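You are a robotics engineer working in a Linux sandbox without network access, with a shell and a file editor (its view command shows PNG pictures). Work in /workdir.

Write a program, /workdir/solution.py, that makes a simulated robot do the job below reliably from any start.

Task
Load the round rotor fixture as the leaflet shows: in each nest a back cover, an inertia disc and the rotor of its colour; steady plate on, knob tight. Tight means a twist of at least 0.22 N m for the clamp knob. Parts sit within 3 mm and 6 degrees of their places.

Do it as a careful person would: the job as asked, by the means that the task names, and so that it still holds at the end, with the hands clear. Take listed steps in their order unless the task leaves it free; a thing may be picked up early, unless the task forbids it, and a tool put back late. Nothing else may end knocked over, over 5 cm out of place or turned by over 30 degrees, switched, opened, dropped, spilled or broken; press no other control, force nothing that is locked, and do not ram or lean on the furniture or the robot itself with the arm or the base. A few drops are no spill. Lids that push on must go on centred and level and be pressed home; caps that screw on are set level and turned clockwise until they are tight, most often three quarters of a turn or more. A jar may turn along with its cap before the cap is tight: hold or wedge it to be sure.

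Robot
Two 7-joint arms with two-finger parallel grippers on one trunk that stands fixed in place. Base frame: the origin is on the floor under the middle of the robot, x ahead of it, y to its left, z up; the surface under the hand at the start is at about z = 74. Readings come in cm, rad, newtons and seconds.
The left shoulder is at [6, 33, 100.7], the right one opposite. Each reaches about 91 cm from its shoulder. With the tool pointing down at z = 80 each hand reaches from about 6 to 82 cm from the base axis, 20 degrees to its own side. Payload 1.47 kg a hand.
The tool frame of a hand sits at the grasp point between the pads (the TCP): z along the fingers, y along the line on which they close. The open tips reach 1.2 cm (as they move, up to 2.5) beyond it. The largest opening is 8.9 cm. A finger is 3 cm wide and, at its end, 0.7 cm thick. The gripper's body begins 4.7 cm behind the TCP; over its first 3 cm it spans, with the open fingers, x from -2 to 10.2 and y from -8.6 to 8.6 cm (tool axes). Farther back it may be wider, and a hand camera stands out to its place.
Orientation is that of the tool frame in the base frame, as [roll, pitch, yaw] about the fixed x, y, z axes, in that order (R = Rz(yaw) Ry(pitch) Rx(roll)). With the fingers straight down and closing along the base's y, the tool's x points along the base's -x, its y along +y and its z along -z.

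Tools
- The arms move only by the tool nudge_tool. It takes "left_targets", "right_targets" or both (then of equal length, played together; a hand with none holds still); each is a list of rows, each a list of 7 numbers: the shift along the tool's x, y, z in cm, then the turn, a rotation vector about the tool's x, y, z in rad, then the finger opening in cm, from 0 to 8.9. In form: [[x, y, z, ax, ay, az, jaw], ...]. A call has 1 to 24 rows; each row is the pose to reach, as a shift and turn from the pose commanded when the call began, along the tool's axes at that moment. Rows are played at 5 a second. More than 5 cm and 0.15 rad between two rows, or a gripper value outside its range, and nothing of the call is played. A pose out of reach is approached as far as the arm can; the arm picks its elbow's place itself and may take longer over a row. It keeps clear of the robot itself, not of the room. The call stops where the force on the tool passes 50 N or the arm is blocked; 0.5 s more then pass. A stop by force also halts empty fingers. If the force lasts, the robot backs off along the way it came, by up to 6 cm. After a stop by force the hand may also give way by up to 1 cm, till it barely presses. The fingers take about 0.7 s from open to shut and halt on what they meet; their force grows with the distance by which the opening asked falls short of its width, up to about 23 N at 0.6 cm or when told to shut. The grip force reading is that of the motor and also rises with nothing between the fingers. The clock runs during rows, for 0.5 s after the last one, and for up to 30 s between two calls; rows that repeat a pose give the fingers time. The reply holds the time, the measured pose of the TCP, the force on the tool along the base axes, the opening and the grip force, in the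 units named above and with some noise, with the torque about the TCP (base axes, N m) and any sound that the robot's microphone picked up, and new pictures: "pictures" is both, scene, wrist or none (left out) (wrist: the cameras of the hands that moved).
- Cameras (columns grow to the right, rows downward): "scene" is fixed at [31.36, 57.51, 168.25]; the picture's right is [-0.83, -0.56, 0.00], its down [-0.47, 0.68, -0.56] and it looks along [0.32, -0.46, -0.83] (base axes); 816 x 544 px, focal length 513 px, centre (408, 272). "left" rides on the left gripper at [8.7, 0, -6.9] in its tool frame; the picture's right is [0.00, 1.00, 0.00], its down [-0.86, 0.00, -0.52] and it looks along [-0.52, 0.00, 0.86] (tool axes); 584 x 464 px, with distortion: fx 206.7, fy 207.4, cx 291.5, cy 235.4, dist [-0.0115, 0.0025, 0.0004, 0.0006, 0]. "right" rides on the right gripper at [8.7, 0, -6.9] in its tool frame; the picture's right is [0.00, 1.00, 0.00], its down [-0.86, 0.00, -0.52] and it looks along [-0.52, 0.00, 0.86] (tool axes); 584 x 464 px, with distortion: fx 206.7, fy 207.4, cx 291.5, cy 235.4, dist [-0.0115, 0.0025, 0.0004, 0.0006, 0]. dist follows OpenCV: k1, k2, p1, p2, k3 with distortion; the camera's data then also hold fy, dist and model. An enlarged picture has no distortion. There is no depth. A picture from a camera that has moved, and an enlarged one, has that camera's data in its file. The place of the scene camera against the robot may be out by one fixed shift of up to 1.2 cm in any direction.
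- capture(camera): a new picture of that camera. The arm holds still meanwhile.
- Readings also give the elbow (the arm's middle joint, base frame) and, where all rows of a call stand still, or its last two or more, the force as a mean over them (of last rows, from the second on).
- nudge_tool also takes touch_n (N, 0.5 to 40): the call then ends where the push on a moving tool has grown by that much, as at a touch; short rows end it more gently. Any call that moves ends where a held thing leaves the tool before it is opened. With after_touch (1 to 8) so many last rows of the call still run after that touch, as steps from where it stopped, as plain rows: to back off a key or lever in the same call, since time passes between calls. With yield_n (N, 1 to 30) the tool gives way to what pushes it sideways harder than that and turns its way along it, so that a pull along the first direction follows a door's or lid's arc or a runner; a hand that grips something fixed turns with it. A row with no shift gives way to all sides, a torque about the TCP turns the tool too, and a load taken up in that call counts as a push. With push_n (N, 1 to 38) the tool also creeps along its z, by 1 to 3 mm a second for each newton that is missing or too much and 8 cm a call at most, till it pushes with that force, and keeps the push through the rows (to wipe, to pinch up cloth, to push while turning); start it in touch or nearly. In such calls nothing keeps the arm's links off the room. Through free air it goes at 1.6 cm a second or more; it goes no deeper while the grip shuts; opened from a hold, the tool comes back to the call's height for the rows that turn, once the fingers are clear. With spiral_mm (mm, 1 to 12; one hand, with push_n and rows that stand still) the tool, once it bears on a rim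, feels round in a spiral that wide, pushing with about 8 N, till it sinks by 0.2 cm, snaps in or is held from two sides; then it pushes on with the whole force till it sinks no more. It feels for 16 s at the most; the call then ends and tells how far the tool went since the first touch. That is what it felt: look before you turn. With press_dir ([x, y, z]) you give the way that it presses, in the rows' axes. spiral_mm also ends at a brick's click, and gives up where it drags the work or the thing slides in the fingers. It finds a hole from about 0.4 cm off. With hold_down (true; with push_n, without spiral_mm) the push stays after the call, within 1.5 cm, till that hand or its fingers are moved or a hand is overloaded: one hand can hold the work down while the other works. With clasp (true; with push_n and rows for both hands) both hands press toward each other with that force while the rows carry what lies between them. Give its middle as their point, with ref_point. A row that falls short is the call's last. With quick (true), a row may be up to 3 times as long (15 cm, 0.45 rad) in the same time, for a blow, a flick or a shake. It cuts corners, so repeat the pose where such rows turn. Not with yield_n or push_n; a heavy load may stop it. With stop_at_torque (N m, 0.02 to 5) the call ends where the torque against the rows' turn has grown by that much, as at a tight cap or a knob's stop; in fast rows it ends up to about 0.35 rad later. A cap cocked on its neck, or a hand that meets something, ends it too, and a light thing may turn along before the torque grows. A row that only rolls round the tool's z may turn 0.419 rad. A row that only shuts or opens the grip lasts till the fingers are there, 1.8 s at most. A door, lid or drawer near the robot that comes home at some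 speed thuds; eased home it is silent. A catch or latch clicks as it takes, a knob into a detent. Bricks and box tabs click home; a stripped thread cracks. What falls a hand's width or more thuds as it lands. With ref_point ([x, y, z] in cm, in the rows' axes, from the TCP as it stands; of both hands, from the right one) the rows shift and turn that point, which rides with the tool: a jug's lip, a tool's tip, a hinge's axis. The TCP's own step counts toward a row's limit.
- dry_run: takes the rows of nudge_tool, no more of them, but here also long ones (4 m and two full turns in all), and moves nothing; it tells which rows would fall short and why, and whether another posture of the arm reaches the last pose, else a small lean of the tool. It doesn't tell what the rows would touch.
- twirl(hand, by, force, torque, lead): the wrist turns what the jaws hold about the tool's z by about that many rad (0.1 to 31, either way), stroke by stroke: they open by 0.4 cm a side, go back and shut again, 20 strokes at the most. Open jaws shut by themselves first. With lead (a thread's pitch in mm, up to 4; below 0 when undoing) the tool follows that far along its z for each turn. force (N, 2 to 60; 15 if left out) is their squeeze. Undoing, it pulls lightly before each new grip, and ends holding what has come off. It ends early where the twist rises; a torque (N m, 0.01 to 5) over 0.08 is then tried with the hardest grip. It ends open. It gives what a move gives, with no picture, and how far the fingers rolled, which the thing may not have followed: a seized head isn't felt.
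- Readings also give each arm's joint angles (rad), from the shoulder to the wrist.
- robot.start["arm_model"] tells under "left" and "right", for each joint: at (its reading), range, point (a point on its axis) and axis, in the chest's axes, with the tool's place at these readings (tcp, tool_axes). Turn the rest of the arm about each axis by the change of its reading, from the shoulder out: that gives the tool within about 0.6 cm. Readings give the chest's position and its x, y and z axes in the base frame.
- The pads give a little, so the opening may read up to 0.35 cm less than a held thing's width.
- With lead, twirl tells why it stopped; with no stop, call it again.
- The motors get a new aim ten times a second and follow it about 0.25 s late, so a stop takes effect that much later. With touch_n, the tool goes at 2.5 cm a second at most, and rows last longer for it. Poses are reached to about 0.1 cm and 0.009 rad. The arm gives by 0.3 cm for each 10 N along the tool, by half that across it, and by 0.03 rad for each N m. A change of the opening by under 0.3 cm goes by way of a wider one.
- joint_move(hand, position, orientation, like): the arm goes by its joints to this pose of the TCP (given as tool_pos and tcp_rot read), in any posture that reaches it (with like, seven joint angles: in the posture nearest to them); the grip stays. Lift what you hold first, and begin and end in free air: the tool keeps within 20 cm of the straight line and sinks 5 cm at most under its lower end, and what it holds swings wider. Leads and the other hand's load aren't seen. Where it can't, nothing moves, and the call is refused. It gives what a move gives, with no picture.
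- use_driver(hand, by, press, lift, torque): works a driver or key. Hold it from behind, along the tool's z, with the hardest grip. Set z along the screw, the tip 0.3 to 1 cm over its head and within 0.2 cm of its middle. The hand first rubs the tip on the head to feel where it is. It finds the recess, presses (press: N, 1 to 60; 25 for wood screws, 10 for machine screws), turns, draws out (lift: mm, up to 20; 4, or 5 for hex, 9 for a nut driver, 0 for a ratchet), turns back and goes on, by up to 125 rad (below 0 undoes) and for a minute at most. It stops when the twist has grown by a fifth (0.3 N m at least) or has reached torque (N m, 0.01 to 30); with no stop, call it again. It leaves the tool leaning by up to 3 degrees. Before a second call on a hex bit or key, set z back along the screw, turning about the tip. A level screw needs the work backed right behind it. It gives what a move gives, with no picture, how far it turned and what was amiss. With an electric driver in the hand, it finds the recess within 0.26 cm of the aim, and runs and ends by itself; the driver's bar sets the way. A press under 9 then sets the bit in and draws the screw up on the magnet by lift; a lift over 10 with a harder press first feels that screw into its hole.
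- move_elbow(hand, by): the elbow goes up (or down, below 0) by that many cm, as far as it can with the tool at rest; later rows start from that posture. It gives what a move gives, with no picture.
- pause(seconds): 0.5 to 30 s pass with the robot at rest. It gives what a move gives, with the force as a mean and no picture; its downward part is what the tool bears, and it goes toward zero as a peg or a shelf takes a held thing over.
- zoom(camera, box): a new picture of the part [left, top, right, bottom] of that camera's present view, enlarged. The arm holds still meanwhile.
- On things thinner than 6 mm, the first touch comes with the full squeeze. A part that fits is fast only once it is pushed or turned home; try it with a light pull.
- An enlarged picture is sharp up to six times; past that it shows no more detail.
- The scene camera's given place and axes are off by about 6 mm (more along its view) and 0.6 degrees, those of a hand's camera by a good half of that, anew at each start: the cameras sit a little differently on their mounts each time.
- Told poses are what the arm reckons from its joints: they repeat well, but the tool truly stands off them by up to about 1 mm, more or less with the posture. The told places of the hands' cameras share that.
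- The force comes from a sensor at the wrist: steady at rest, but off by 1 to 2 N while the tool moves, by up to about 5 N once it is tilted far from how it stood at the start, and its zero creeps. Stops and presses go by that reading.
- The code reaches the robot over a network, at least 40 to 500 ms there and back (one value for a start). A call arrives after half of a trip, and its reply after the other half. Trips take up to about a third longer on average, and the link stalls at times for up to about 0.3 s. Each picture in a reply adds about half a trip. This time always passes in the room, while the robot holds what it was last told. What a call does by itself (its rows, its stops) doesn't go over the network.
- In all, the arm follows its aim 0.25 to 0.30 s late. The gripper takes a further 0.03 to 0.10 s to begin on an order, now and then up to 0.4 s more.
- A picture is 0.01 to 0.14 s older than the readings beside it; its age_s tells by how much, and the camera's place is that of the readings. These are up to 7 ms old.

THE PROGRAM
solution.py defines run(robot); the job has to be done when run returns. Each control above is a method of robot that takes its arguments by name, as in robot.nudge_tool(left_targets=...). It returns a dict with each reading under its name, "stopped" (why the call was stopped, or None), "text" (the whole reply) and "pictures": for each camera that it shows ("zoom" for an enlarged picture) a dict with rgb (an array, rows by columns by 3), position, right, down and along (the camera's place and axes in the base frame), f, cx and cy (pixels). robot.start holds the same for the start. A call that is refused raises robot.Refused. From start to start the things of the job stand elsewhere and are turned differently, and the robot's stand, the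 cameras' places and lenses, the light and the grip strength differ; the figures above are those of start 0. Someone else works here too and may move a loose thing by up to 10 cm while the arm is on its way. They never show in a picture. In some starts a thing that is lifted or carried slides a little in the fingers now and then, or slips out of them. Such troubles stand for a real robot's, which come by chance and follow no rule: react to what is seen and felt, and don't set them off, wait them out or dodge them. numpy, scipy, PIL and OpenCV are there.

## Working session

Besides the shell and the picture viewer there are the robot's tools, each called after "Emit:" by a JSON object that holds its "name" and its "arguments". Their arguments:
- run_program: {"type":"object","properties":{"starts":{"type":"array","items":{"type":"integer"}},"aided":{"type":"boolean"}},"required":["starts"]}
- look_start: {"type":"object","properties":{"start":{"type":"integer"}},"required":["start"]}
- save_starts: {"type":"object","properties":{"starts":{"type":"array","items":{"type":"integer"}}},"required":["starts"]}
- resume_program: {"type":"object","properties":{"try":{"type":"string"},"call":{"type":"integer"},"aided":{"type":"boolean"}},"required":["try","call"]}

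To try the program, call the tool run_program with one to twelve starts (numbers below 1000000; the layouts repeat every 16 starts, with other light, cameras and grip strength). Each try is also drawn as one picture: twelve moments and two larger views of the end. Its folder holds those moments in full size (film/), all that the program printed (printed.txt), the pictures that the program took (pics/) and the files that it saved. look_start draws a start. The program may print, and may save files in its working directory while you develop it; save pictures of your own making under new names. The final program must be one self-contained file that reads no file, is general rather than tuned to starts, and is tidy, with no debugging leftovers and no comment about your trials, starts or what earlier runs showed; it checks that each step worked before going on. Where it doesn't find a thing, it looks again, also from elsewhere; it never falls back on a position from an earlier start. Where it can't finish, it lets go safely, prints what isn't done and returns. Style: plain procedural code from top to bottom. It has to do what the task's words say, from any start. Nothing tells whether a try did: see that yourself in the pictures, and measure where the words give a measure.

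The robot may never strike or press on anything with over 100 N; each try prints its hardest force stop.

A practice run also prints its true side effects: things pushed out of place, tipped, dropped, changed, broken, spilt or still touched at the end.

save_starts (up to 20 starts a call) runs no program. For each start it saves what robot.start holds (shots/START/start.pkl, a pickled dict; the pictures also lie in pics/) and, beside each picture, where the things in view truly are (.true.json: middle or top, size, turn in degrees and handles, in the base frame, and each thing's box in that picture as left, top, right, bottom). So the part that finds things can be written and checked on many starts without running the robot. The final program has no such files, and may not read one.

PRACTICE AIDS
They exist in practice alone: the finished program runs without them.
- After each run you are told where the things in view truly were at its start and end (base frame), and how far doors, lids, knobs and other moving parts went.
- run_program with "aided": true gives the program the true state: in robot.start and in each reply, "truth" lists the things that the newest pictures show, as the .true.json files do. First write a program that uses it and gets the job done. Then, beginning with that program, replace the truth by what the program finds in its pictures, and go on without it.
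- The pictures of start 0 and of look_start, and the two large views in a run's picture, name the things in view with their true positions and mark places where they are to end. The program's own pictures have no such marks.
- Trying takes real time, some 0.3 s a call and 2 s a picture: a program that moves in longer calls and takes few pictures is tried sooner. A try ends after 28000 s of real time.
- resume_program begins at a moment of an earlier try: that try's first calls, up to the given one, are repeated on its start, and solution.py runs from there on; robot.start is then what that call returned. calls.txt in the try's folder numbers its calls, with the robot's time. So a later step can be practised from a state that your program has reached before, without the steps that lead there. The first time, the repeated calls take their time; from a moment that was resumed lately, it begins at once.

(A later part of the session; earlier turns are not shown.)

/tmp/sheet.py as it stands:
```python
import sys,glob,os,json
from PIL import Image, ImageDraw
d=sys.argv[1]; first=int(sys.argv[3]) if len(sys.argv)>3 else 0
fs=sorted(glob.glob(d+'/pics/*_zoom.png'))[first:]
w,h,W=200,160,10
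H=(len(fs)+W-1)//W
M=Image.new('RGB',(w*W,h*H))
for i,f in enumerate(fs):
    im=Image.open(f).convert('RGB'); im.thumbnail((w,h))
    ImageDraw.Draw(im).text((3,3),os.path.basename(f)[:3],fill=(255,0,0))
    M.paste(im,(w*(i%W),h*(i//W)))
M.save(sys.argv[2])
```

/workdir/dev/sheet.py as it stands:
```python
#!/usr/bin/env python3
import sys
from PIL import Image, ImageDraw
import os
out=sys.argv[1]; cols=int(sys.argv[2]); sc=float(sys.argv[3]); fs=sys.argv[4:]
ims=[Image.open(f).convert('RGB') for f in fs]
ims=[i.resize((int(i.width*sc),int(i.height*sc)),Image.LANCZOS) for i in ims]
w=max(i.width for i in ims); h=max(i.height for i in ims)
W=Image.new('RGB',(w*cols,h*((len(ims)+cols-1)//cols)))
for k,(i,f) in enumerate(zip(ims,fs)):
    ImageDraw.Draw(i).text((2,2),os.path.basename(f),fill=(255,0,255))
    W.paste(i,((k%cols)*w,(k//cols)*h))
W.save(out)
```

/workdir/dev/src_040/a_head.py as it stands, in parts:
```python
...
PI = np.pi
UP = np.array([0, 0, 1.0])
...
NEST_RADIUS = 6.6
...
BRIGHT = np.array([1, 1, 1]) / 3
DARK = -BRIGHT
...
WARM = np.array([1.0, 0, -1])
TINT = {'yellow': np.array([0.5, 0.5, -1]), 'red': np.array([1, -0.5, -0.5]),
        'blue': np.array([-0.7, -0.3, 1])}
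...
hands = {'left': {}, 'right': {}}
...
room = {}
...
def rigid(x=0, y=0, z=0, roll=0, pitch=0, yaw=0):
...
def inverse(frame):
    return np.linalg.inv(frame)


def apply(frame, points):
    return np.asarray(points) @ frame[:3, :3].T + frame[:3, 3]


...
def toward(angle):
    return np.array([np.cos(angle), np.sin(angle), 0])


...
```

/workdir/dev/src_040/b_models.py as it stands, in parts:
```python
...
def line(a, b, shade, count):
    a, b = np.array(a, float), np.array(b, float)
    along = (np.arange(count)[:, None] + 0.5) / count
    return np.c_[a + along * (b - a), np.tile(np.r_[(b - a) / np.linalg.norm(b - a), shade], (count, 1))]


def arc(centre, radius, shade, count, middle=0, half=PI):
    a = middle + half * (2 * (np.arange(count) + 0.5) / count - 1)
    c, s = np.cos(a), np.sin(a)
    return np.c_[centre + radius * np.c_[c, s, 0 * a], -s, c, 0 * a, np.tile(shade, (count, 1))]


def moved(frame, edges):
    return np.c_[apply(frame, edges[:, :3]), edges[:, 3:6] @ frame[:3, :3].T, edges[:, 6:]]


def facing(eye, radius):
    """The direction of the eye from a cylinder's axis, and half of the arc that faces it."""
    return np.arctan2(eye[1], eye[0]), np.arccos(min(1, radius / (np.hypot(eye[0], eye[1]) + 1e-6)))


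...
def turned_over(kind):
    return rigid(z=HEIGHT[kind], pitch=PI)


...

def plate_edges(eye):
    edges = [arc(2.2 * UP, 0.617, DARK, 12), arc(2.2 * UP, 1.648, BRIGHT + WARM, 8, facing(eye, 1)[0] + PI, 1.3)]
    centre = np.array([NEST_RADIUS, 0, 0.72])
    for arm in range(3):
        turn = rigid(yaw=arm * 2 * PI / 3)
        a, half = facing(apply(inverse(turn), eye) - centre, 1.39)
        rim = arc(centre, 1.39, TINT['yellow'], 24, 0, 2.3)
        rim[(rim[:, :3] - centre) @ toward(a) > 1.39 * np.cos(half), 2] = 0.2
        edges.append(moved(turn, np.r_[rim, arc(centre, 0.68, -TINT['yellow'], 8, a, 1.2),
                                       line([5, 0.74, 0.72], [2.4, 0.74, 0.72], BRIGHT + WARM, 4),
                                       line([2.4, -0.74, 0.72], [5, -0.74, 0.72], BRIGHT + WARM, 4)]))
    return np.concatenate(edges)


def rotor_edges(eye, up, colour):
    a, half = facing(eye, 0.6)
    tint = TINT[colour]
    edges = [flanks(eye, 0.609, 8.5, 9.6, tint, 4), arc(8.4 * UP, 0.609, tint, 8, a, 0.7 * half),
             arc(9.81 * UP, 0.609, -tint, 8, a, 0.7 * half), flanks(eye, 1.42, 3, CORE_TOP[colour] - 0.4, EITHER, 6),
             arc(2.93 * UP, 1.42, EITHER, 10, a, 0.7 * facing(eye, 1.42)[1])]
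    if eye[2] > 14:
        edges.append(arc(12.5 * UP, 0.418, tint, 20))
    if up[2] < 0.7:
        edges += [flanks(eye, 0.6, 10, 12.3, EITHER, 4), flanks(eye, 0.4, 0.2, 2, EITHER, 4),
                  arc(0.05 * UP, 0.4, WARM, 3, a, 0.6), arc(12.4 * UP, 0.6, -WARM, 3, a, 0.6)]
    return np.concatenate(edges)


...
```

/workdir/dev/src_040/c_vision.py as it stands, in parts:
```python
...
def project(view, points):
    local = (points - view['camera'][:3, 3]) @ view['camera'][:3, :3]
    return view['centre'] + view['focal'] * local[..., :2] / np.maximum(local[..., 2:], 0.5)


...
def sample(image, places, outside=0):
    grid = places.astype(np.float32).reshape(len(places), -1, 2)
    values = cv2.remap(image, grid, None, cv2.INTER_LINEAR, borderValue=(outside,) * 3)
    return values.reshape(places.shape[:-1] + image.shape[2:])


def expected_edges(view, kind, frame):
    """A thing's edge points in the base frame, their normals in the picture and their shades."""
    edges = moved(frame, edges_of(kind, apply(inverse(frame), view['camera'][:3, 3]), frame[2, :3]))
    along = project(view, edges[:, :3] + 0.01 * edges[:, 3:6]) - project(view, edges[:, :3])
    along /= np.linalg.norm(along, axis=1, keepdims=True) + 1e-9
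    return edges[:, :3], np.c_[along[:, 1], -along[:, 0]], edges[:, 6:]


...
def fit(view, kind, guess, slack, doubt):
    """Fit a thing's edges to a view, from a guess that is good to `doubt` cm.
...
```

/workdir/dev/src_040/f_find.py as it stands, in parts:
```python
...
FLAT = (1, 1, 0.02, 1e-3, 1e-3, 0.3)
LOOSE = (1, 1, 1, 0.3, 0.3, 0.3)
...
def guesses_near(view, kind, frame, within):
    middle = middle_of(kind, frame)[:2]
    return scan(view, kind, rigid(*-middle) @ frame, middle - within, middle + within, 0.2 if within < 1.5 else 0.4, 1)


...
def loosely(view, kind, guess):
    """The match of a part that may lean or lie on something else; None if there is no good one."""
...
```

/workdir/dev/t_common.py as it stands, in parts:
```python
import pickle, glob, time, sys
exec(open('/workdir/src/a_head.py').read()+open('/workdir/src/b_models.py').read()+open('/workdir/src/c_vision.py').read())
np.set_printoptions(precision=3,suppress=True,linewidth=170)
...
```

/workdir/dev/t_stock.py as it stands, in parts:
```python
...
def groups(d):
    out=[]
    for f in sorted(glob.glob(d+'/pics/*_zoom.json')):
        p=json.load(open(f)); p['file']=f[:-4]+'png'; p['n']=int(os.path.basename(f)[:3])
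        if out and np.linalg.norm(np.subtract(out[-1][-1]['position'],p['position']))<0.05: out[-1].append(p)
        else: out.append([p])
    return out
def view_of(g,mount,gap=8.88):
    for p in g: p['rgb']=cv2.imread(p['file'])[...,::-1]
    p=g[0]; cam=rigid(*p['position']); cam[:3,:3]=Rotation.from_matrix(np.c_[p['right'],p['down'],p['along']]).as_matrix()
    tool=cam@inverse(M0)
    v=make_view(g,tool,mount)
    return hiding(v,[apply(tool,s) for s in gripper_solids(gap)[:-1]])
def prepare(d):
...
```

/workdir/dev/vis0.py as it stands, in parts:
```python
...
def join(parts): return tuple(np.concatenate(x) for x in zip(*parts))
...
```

```bash
cd /workdir && python3 - <<'E'
import sys; sys.argv=['x']
exec(open('dev/t_stock.py').read().split("if __name__")[0])
G=groups('runs/041_start201')
print(len(G))
print(' '.join('%d:%d'%(g[0]['n'],len(g)) for g in G))
E
python3 /tmp/sheet.py runs/041_start201 /tmp/s.png 44; python3 -c "
from PIL import Image
im=Image.open('/tmp/s.png'); print(im.size); im.crop((0,0,2000,min(im.height,960))).save('/tmp/a.png')"
```

```text
131
9:6 19:6 28:1 32:1 35:1 39:1 46:1 49:1 53:1 57:1 64:1 72:1 81:1 85:1 94:1 102:1 108:1 117:1 120:1 128:1 134:1 146:4 153:1 156:1 160:1 168:1 176:1 180:1 188:1 195:1 200:1 207:1 215:1 221:1 229:1 238:1 242:1 251:1 260:1 264:1 271:1 280:1 284:1 296:4 303:1 306:1 311:6 320:1 323:1 329:6 339:4 348:4 355:4 364:6 374:1 377:1 383:6 395:9 407:1 410:1 416:9 431:9 442:1 446:1 450:1 454:1 461:9 476:4 483:6 492:1 495:1 501:6 511:4 519:4 526:4 535:6 544:1 547:1 554:6 565:9 577:1 580:1 584:1 588:4 594:1 597:1 601:1 606:1 611:6 619:1 622:1 628:6 638:4 646:4 653:4 660:1 663:1 668:6 677:1 680:1 686:6 698:9 709:1 712:1 718:9 733:9 744:1 747:1 753:9 768:4 775:6 783:1 786:1 792:6 802:4 810:4 817:4 825:6 835:1 838:1 844:6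 855:9 866:1 869:1 876:9 890:9 901:1 904:1 908:1 912:1 920:9
(2000, 5440)
```

View /tmp/a.png

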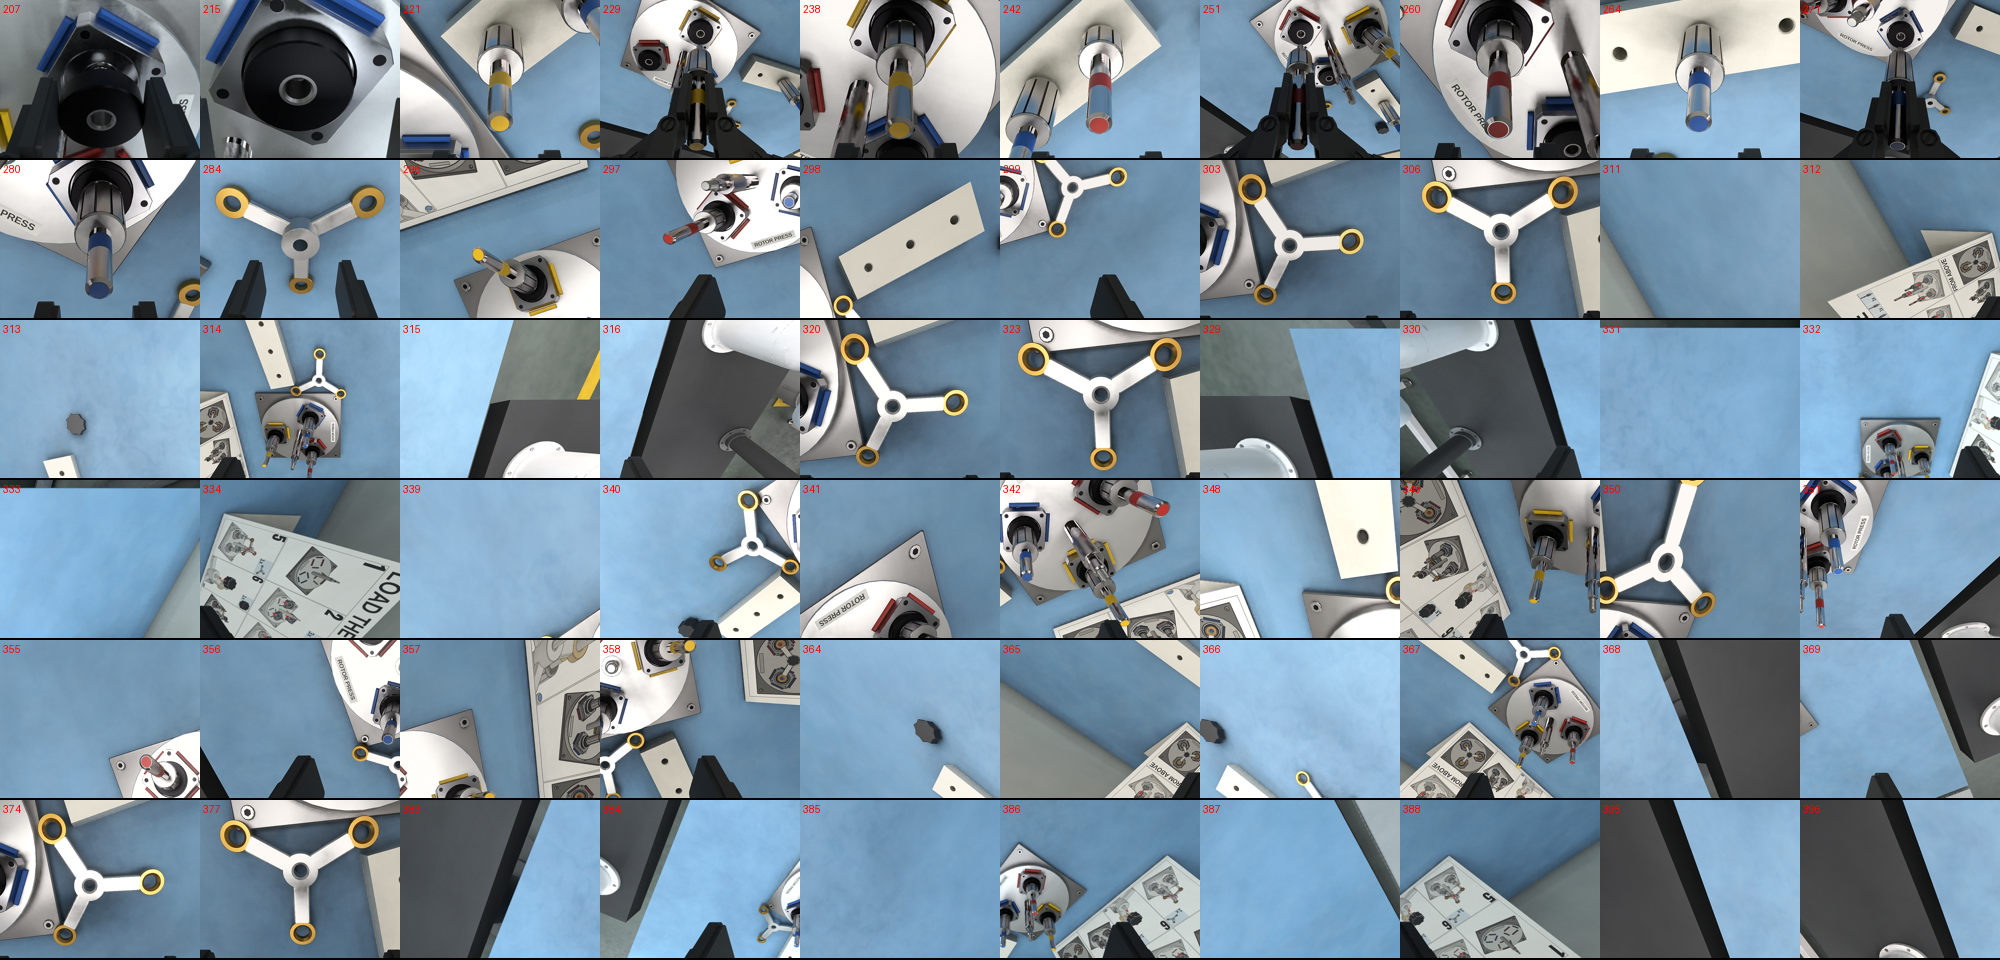

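```bash
cd /workdir && python3 - <<'E'
from PIL import Image
fs=['runs/041_start201/pics/%d_zoom.png'%n for n in (284,306,303)]
M=Image.new('RGB',(3*660,525))
for i,f in enumerate(fs):
    im=Image.open(f).convert('RGB').resize((660,525),Image.LANCZOS); M.paste(im,(660*i,0))
M.save('/tmp/a.png')
E
grep -n "nudge\|twirl" runs/041_start201/calls.txt | sed -n '150,162p' | head -3; ls runs/041_start201/film; cat dev/drops.py | head -60; cat dev/resume.py
```

```text
251:251 459.5 s nudge_tool
252:252 461.0 s nudge_tool
253:253 462.2 s nudge_tool
00_0s.png
01_63s.png
02_128s.png
03_203s.png
04_300s.png
05_458s.png
06_738s.png
07_1117s.png
08_1334s.png
09_1697s.png
10_1994s.png
11_2382s.png

# dev only: open the fingers on the way, to practise the recovery
import random
RNG = random.Random()
DROPS = {}
plain_go, plain_ready = go, get_ready
def get_ready(robot):
    seed = int(abs(robot.start['left_tool_pos'][0] * 1000 + robot.start['right_tool_pos'][2] * 77))
    RNG.seed(seed + DROP_SEED)
    for kind, chance, low, high in DROP_PLAN:
        if RNG.random() < chance:
            DROPS[RNG.choice(COLOURS) if kind == 'rotor' else kind] = [RNG.randrange(3) if kind in ('cover', 'disc') else 0, RNG.uniform(low, high)]
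    say('drops planned', DROPS)
    plain_ready(robot)
def go(robot, hand, goal):
    state = hands[hand]
    kind = state['load'] and state['load']['kind']
    if kind not in DROPS or apart(goal, room['fixture'][:, 3]) > 10:
        return plain_go(robot, hand, goal)
    DROPS[kind][0] -= 1
    if DROPS[kind][0] >= 0:
        return plain_go(robot, hand, goal)
    share = DROPS.pop(kind)[1]
    corners = [state['aim']] + (route(hand, goal, 1) or route(hand, goal, 0.3))
    poses = np.concatenate([between(a, b, 2.5, 0.14) for a, b in zip(corners, corners[1:])])
    k = min(int(share * len(poses)), len(poses) - 1)
    if k > 10: move(robot, hand, poses[:k - 10], 2.6, 0.145)
    batch = list(poses[max(k - 10, 0):k + 3])
    batch += [batch[-1]] * 2
    shifts = [inverse(rigid(*state['aim'])) @ rigid(*pose) for pose in batch]
    rows = [np.r_[s[:3, 3], Rotation.from_matrix(s[:3, :3]).as_rotvec(), 0 if j < min(k, 10) - 1 else state["load"]["width"] + 0.7].tolist() for j, s in enumerate(shifts)]
    note(robot.nudge_tool(**{hand + '_targets': rows}))
    say('NOTE dropped', kind, 'share %.2f' % share, 'at', (rigid(*poses[k]) @ state['load']['frame'])[:3, 3].round(1), 'fixture', room['fixture'][:3, 3].round(1))
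    state['aim'] = measured(hand)
    set_jaws(robot, hand, 0)
    return False
plain_load, plain_search = load_part, search
def load_part(robot, kind, nest):
    try:
        plain_load(robot, kind, nest)
    except RuntimeError as e:
        say('NOTE FAILED', kind, e); print('FAILED', kind, e)
        if kind in ('cover', 'disc'): raise
        if kind == 'plate': raise
SEARCHES = {}
def search(robot, kind, hand):
    robot.pause(seconds=3)
    for t in robot.capture(camera='scene')['truth']:
        if kind in t['name'] and 'centre' in t:
            say('NOTE truth', t['name'], t['centre'], 'yaw', t['yaw'], 'tilt', t['tilt'])
            if t['centre'][2] < 73 or t['centre'][0] < 21: raise RuntimeError('gone from the table')
            if kind == 'plate' and t['tilt'] > 120: raise RuntimeError('flipped')
    plain_search(robot, kind, hand)
    if missing(kind):
        SEARCHES[kind] = SEARCHES.get(kind, 0) + 1
        if SEARCHES[kind] > 0: raise RuntimeError('not found in one whole search')

def restore(robot, run, call):
    import copy
    L = pickle.load(open('/workdir/runs/%s/log.pkl' % run, 'rb'))
    note(robot.start)
    room.update(L['room'])
    S = L['states'][call]
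    for h in hands:
        hands[h].update(S['hands'][h]); hands[h]['lens'] = L['lens'][h]
    things[:] = S['things']
    CALLS[0] = call
```

View /tmp/a.png

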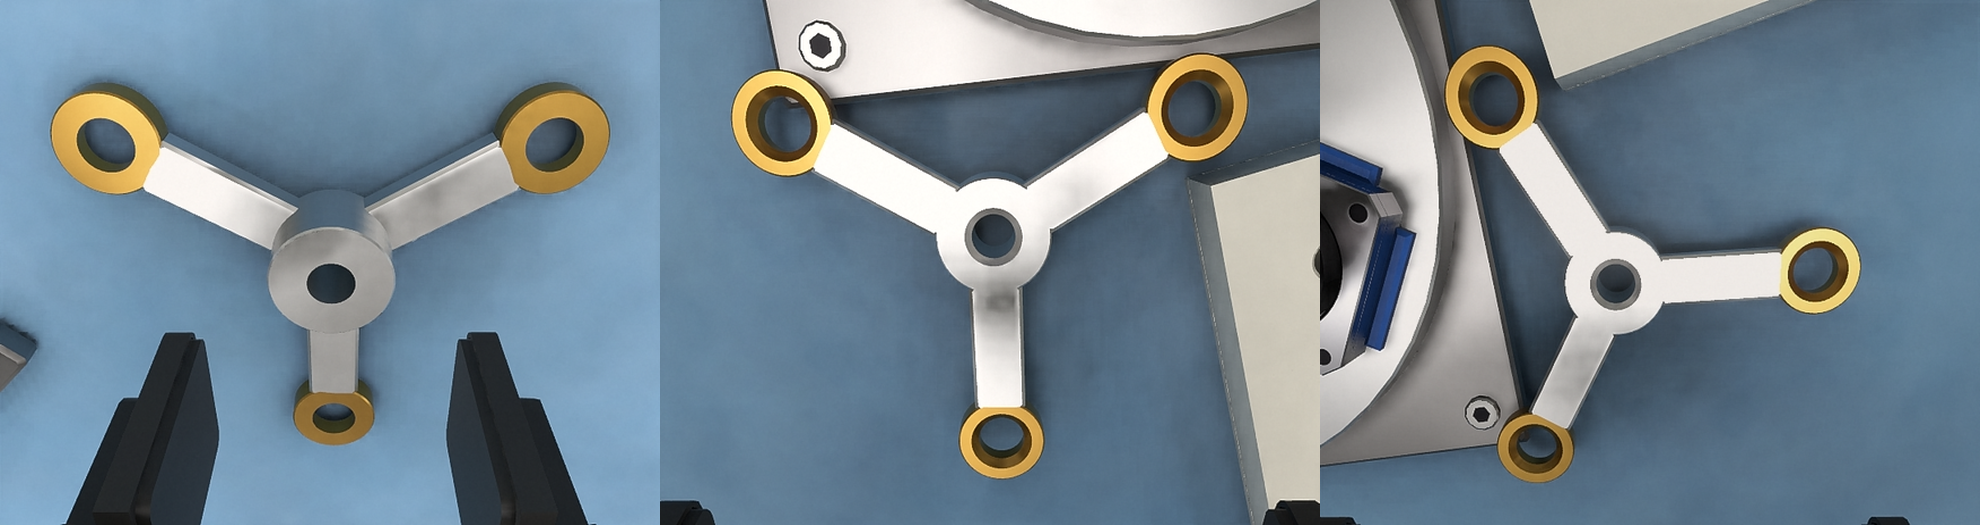

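```bash
cd /workdir && grep -l "flipped" runs/*/trace.txt runs/*/printed.txt 2>/dev/null | head; grep -h "truth steady" runs/*/trace.txt | cut -c1-110 | head -30; sed -n 86,135p solution.py | grep -v '^$'; sed -n '/^def gripper_solids/,/^# /p;/^def grip_depth/,/^def note/p;/^def travel/,/^def park/p' solution.py | grep -v '^$'; sed -n '/^def edges_of/,/^# The room/p' solution.py | grep -v '^$'
```

```text
runs/028_start53/trace.txt
runs/028_start53/printed.txt
925 NOTE truth steady plate [54.7, -4.6, 76.2] yaw 100.0 tilt 18
1778 NOTE truth steady plate [53.6, -36.5, 75.1] yaw -116.0 tilt 0
732 NOTE truth steady plate [40.2, 7.7, 75.1] yaw -12.0 tilt 0
594 NOTE truth steady plate [42.3, 2.8, 76.0] yaw 3.0 tilt 15
655 NOTE truth steady plate [59.2, -23.3, 77.2] yaw -87.0 tilt 14
685 NOTE truth steady plate [50.6, -27.4, 75.1] yaw -169.0 tilt 0
718 NOTE truth steady plate [63.4, -22.1, 76.0] yaw -146.0 tilt 15
806 NOTE truth steady plate [39.5, -1.6, 75.9] yaw 148.0 tilt 13
1096 NOTE truth steady plate [50.7, -16.8, 75.5] yaw 130.0 tilt 6
468 NOTE truth steady plate [58.6, -2.8, 79.5] yaw -137.0 tilt 176
716 NOTE truth steady plate [44.4, -12.2, 75.1] yaw 103.0 tilt 0
# The edges that each thing shows, given the eye's place and the upward direction in the thing's frame.
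# An edge is a row: a point, its tangent, and how the colour on its left differs from that on its right.
def line(a, b, shade, count):
    a, b = np.array(a, float), np.array(b, float)
    along = (np.arange(count)[:, None] + 0.5) / count
    return np.c_[a + along * (b - a), np.tile(np.r_[(b - a) / np.linalg.norm(b - a), shade], (count, 1))]
def arc(centre, radius, shade, count, middle=0, half=PI):
    a = middle + half * (2 * (np.arange(count) + 0.5) / count - 1)
    c, s = np.cos(a), np.sin(a)
    return np.c_[centre + radius * np.c_[c, s, 0 * a], -s, c, 0 * a, np.tile(shade, (count, 1))]
def moved(frame, edges):
    return np.c_[apply(frame, edges[:, :3]), edges[:, 3:6] @ frame[:3, :3].T, edges[:, 6:]]
def facing(eye, radius):
    """The direction of the eye from a cylinder's axis, and half of the arc that faces it."""
    return np.arctan2(eye[1], eye[0]), np.arccos(min(1, radius / (np.hypot(eye[0], eye[1]) + 1e-6)))
def flanks(eye, radius, low, high, shade, count):
    a, half = facing(eye, radius)
    if half < 0.5:
        return np.zeros((0, 9))
    left, right = radius * toward(a + half), radius * toward(a - half)
    return np.r_[line(left + low * UP, left + high * UP, shade, count),
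                 line(right + high * UP, right + low * UP, shade, count)]
def turned_over(kind):
    return rigid(z=HEIGHT[kind], pitch=PI)
def fixture_edges(eye):
    edges = []
    for nest, colour in enumerate(COLOURS):
        for side in range(4):
            rib = rigid(yaw=nest * 2 * PI / 3) @ rigid(NEST_RADIUS) @ rigid(yaw=side * PI / 2) @ rigid(3.18)
            for face in (rib, rib @ rigid(yaw=PI)):
                x, _, z = apply(inverse(face), eye)
                out, up = max((0.25, 0), (0.25, 0.33), (0.09, 0.5), key=lambda p: p[0] + (0.25 - x) / z * p[1])
                edges.append(moved(face, line([out, -1.7, up], [out, 1.7, up], TINT[colour], 6)))
    return np.concatenate(edges)
def seen_from_side(eye, up):
def gripper_solids(gap):
    half, tip = gap / 2, tip_depth(gap)
    knuckle = 5.4 + 0.72 * half
    finger = [block(-1.6, 1.6, half, half + 0.7, tip - 1.2, tip),
              block(-1.6, 1.6, half, half + 1.3, tip - 4.5, tip - 1.2),
              block(-1.6, 1.6, half + 0.7, half + 2.5, -4.4, tip - 3),
              block(-1.6, 1.6, half + 0.7, (half + 2.5 + knuckle) / 2, -4.4, -2.5),
              block(-1.6, 1.6, 2, knuckle, -8, -4)]
    body = [block(-2, 2, -5.1, 5.1, -6, -4.4), block(-3.75, 3.75, -5.1, 5.1, -16, -6), drum(5.5, -30, -16)[::3],
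            block(-5.6, -3.75, -1.6, 1.6, -11.9, -8.2), block(3.75, 10.9, -1.8, 1.8, -10, -6.3)]
    return finger + [solid * [1, -1, 1] for solid in finger] + body
# Finding things in a picture
def grip_depth(load):
    """How far a held part could slide down before it left the fingers."""
    tips = apply(inverse(load['frame']), [[x, 0, tip_depth(WIDTH[load['kind']])] for x in (-1, 1)])
    return np.clip(HEIGHT[load['kind']] - tips[:, 2].min(), 0.3, 5.2)
def route(hand, goal, margin):
    """Waypoints of a short way to a pose that keeps a margin from all things, or None where none is free.
    A load is carried low, and round other things rather than over them.
    """
    state = hands[hand]
    start, load = state['aim'], state['load']
    body = gripper_solids(state['gap'])
    if load:
        for slide in (0, margin * max(0, grip_depth(load) - 1)):
            body += solids_at(load['kind'], load['frame'] @ rigid(z=-slide))
    body = np.concatenate(body)
    heights = widened(height_map(), margin) + margin
    crowded = (widened(heights, 2.5) > room['table'] + margin + 0.5) * bool(load)
    halfway = tuple((start + goal)[:2] / 2)
    choices = []
    for via in [halfway] + [(x, y) for x in range(34, 78, 6) for y in range(-42, 43, 6)]:
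        there, onward = (apart(end, via) * (1 + 4 * crowded[tuple(cells(np.linspace(end[:2], via, 15)).T)].mean())
                         for end in (start, goal))
        for level in max(start[2], goal[2]) + np.array([0, 1.5, 3, 5, 8, 11, 14, 18, 24]):
            for low in [level] + [start[2] + up for up in (0, 2.5) if load and start[2] + up < level - 4]:
                cost = there + onward + 3 * (via != halfway) + 2 * level
                cost += bool(load) * (there * (low - start[2]) + onward * (level - start[2])) / 8
                choices += [(cost + abs(share - 0.5), via, low, level, share) for share in (0.1, 0.5, 0.9)]
    for _, via, low, level, share in sorted(choices):
        turned = (start + share * (goal - start))[3:]
        way = [raised(start, headroom(hand, start, low - start[2]))]
        way += [np.r_[via, height, turned] for height in sorted({low, level})]
        way += [raised(goal, headroom(hand, goal, level - goal[2]))]
        poses = np.concatenate([between(a, b, 1, 0.1) for a, b in zip(way, way[1:])])
        poses = np.concatenate([poses[k::8] for k in (0, 4, 2, 6, 1, 3, 5, 7)])
        if all(spare_reach(hand, p) > -0.3 and clearance(heights, arm_points(hand, p, body)) > 0 for p in poses):
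            return way + [goal]
    return None
# Moving and looking
USUAL_POSTURE = [0, -0.6, 0, 2.2, 0, 1.5, 0]
def note(reply):
def travel(robot, hand, goal):
    """Go to a pose along a free way, with the other hand parked. True if the hand got there."""
    other = 'right' if hand == 'left' else 'left'
    if hands[other]['aim'][1] * SIDE[other] < 30 or hands[other]['aim'][2] < 100:
        park(robot, other)
    if hands[hand]['load'] or not twisted(hand):
        arrived = go(robot, hand, goal)
        if hands[hand]['load'] or not twisted(hand):
            return arrived
    park(robot, hand)
    return go(robot, hand, goal)
def go(robot, hand, goal):
    """Take a roomy way to a pose or, failing that, creep along a narrow one."""
    for margin, step in ((1, 2.5 if hands[hand]['load'] else 4), (0.3, 1)):
        way = route(hand, goal, margin)
        if way:
            return move(robot, hand, way, step)
    return False
def park(robot, hand):
def edges_of(kind, eye, up):
    if kind in COLOURS:
        return rotor_edges(eye, up, kind)
    if kind in ('cover', 'disc'):
        return (cover_edges if kind == 'cover' else disc_edges)(eye, up)
    return {'fixture': fixture_edges, 'plate': plate_edges, 'knob': knob_edges, 'holder': holder_edges}[kind](eye)
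# The room that things and hands take up: convex solids, each given by points on its surface.
```

```bash
cd /workdir && grep -n "SYMMETRY =" -A1 src/*.py; python3 - <<'E'
import glob
def rep(a,b):
    fs=[f for f in glob.glob('/workdir/src/*.py') if a in open(f).read()]
    assert len(fs)==1,(a,fs)
    s=open(fs[0]).read(); assert s.count(a)==1; open(fs[0],'w').write(s.replace(a,b))
s=open('/workdir/src/b_models.py').read()
i=s.index('def plate_edges'); j=s.index('def rotor_edges')
rep(s[i:j],'''def plate_edges(eye):
    """From above the hub stands out; from below it is flush with the arms, and all bores are chamfered."""
    on_top = eye[2] > 0
    face = rigid(z=0.72) if on_top else rigid(roll=PI)
    eye = apply(inverse(face), eye)
    centre = np.array([NEST_RADIUS, 0, 0])
    if on_top:
        edges = [arc(1.48 * UP, 0.617, DARK, 12), arc(1.48 * UP, 1.648, BRIGHT + WARM, 8, facing(eye, 1)[0] + PI, 1.3)]
    else:
        edges = [arc(0 * UP, 0.84, DARK, 11)] + [arc(0 * UP, 1.62, BRIGHT + WARM, 3, a, 0.5) for a in (-PI / 3, PI / 3, PI)]
    for arm in range(3):
        turn = rigid(yaw=arm * 2 * PI / 3)
        a, half = facing(apply(inverse(turn), eye) - centre, 1.39)
        rim = arc(centre, 1.39, TINT['yellow'], 24, 0, 2.3)
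        rim[(rim[:, :3] - centre) @ toward(a) > 1.39 * np.cos(half), 2] = -0.52
        bore = arc(centre, 0.68, -TINT['yellow'], 8, a, 1.2) if on_top else arc(centre, 1, DARK, 8)
        edges.append(moved(turn, np.r_[rim, bore, line([5, 0.74, 0], [2.4, 0.74, 0], BRIGHT + WARM, 4),
                                       line([2.4, -0.74, 0], [5, -0.74, 0], BRIGHT + WARM, 4)]))
    return moved(face, np.concatenate(edges))


''')
E
cat src/[a-y]_*.py | grep -v '#DBG' > /tmp/sol.py
cat > /tmp/t5.py <<'E'
import sys,os
os.environ['SOL']='/tmp/sol.py'
exec(open('/workdir/dev/t_stock.py').read().split("if __name__")[0])
G=prepare('runs/041_start201'); ims=[]
for n in (303,306,320,323,374,377,296,311):
    g=[g for g in G if g[0]['n']==n][0]; v=view_of(g,hands['right']['mount'])
    out=[]
    for rest in (rigid(),turned_over('plate')):
        fr=rigid(54,-19,room['table'])@rest
        ms=[loosely(v,'plate',x) or fit(v,'plate',x,FLAT,.4) for x in guesses_near(v,'plate',fr,3)]
        out.append(ms[0] if ms else None)
    print(n,[m and (round(m['quality'],2),round(m['support']),m['frame'][:3,3],m['frame'][:3,2]) for m in out])
    m=out[1]
    if n in (303,306,320,323):
        m=fit(v,'plate',m['frame'],LOOSE,.2); f=m['frame']@rigid(roll=PI); print('   loose',m['quality'],f[:3,3],f[:3,2])
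        for name,c,rs,angs in (('hub',[0,0,0],np.arange(.5,1.9,.01),np.linspace(0,2*PI,36)),('hubout',[0,0,0],np.arange(1.3,1.9,.01),np.r_[[a+d for a in (-PI/3,PI/3,PI) for d in (-.3,0,.3)]]),('ring',[6.6,0,0],np.arange(.6,1.3,.01),np.linspace(0,2*PI,36))):
            P=np.array([[np.array(c)+r*toward(a) for a in angs] for r in rs])
            prof=(sample(v['image'],project(v,apply(f,P)))@BRIGHT).mean(1); d=np.gradient(prof); k=np.argmax(d if name!='hubout' else -d)
            print('   ',name,'%.2f'%rs[k],end='')
        P=np.array([[[x,y*s,0] for x in np.arange(2.5,4.9,.3) for s in (1,-1)] for y in np.arange(.5,1,.01)]); prof=(sample(v['image'],project(v,apply(f,P)))@BRIGHT).mean(1); print('   arm %.2f'%(.5+.01*np.argmin(np.gradient(prof))))
    if n in (306,320):
        im=v['image'].clip(0,255).astype(np.uint8).copy()
        for u in project(v,expected_edges(v,'plate',m['frame'])[0]): cv2.circle(im,tuple(np.round(u).astype(int).tolist()),1,(255,0,255),-1)
        for u in m['seen']: cv2.circle(im,tuple(np.round(u).astype(int).tolist()),1,(0,255,0),-1)
        ims.append(cv2.resize(im,(730,580)))
cv2.imwrite('/tmp/a.png',np.hstack(ims)[...,::-1])
E
python3 /tmp/t5.py
```

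```text
src/c_vision.py:5:SYMMETRY = {'fixture': (2 * PI, 8), 'cover': (PI / 2, 3.2), 'knob': (PI / 4, 1.9), 'plate': (2 * PI / 3, 6.6),
src/c_vision.py-6-            'holder': (PI, 7)}
303 [(np.float64(0.26), -25, array([ 52.34, -20.01,  74.04]), array([ 0., -0.,  1.])), (np.float64(0.84), 103, array([ 52.6 , -20.06,  76.26]), array([ 0., -0., -1.]))]
   loose 0.8428571428571429 [ 52.6  -20.06  76.29] [-0.  0.  1.]
    hub 0.84    hubout 1.66    ring 0.98   arm 0.71
306 [(np.float64(0.55), 39, array([ 52.61, -20.08,  75.53]), array([ 0., -0.,  1.])), (np.float64(0.82), 100, array([ 52.61, -20.08,  76.24]), array([-0.,  0., -1.]))]
   loose 0.8142857142857143 [ 52.61 -20.08  76.25] [-0. -0.  1.]
    hub 0.85    hubout 1.66    ring 0.98   arm 0.71
320 [(np.float64(0.52), 33, array([ 52.62, -20.05,  75.43]), array([0.03, 0.02, 1.  ])), (np.float64(0.83), 102, array([ 52.63, -20.06,  76.26]), array([ 0., -0., -1.]))]
   loose 0.8571428571428571 [ 52.63 -20.06  76.28] [-0.  0.  1.]
    hub 0.84    hubout 1.66    ring 0.98   arm 0.71
323 [(np.float64(0.52), 33, array([ 52.59, -20.09,  75.56]), array([ 0., -0.,  1.])), (np.float64(0.79), 92, array([ 52.59, -20.09,  76.26]), array([-0.,  0., -1.]))]
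   loose 0.7857142857142857 [ 52.59 -20.09  76.28] [-0. -0.  1.]
    hub 0.85    hubout 1.66    ring 0.99   arm 0.71
374 [(np.float64(0.52), 33, array([ 52.61, -20.04,  75.44]), array([0.03, 0.02, 1.  ])), (np.float64(0.83), 102, array([ 52.62, -20.05,  76.26]), array([ 0., -0., -1.]))]
377 [(np.float64(0.53), 34, array([ 52.61, -20.07,  75.55]), array([ 0., -0.,  1.])), (np.float64(0.77), 89, array([ 52.6 , -20.08,  76.26]), array([-0.,  0., -1.]))]
296 [(np.float64(0.64), 58, array([ 52.63, -20.04,  75.6 ]), array([-0.01, -0.  ,  1.  ])), (np.float64(0.8), 95, array([ 52.62, -20.06,  76.24]), array([-0.,  0., -1.]))]
311 [(np.float64(0.64), 58, array([ 52.6 , -19.87,  75.05]), array([-0.01, -0.06,  1.  ])), (np.float64(0.94), 126, array([ 52.58, -20.02,  76.23]), array([ 0., -0., -1.]))]
```

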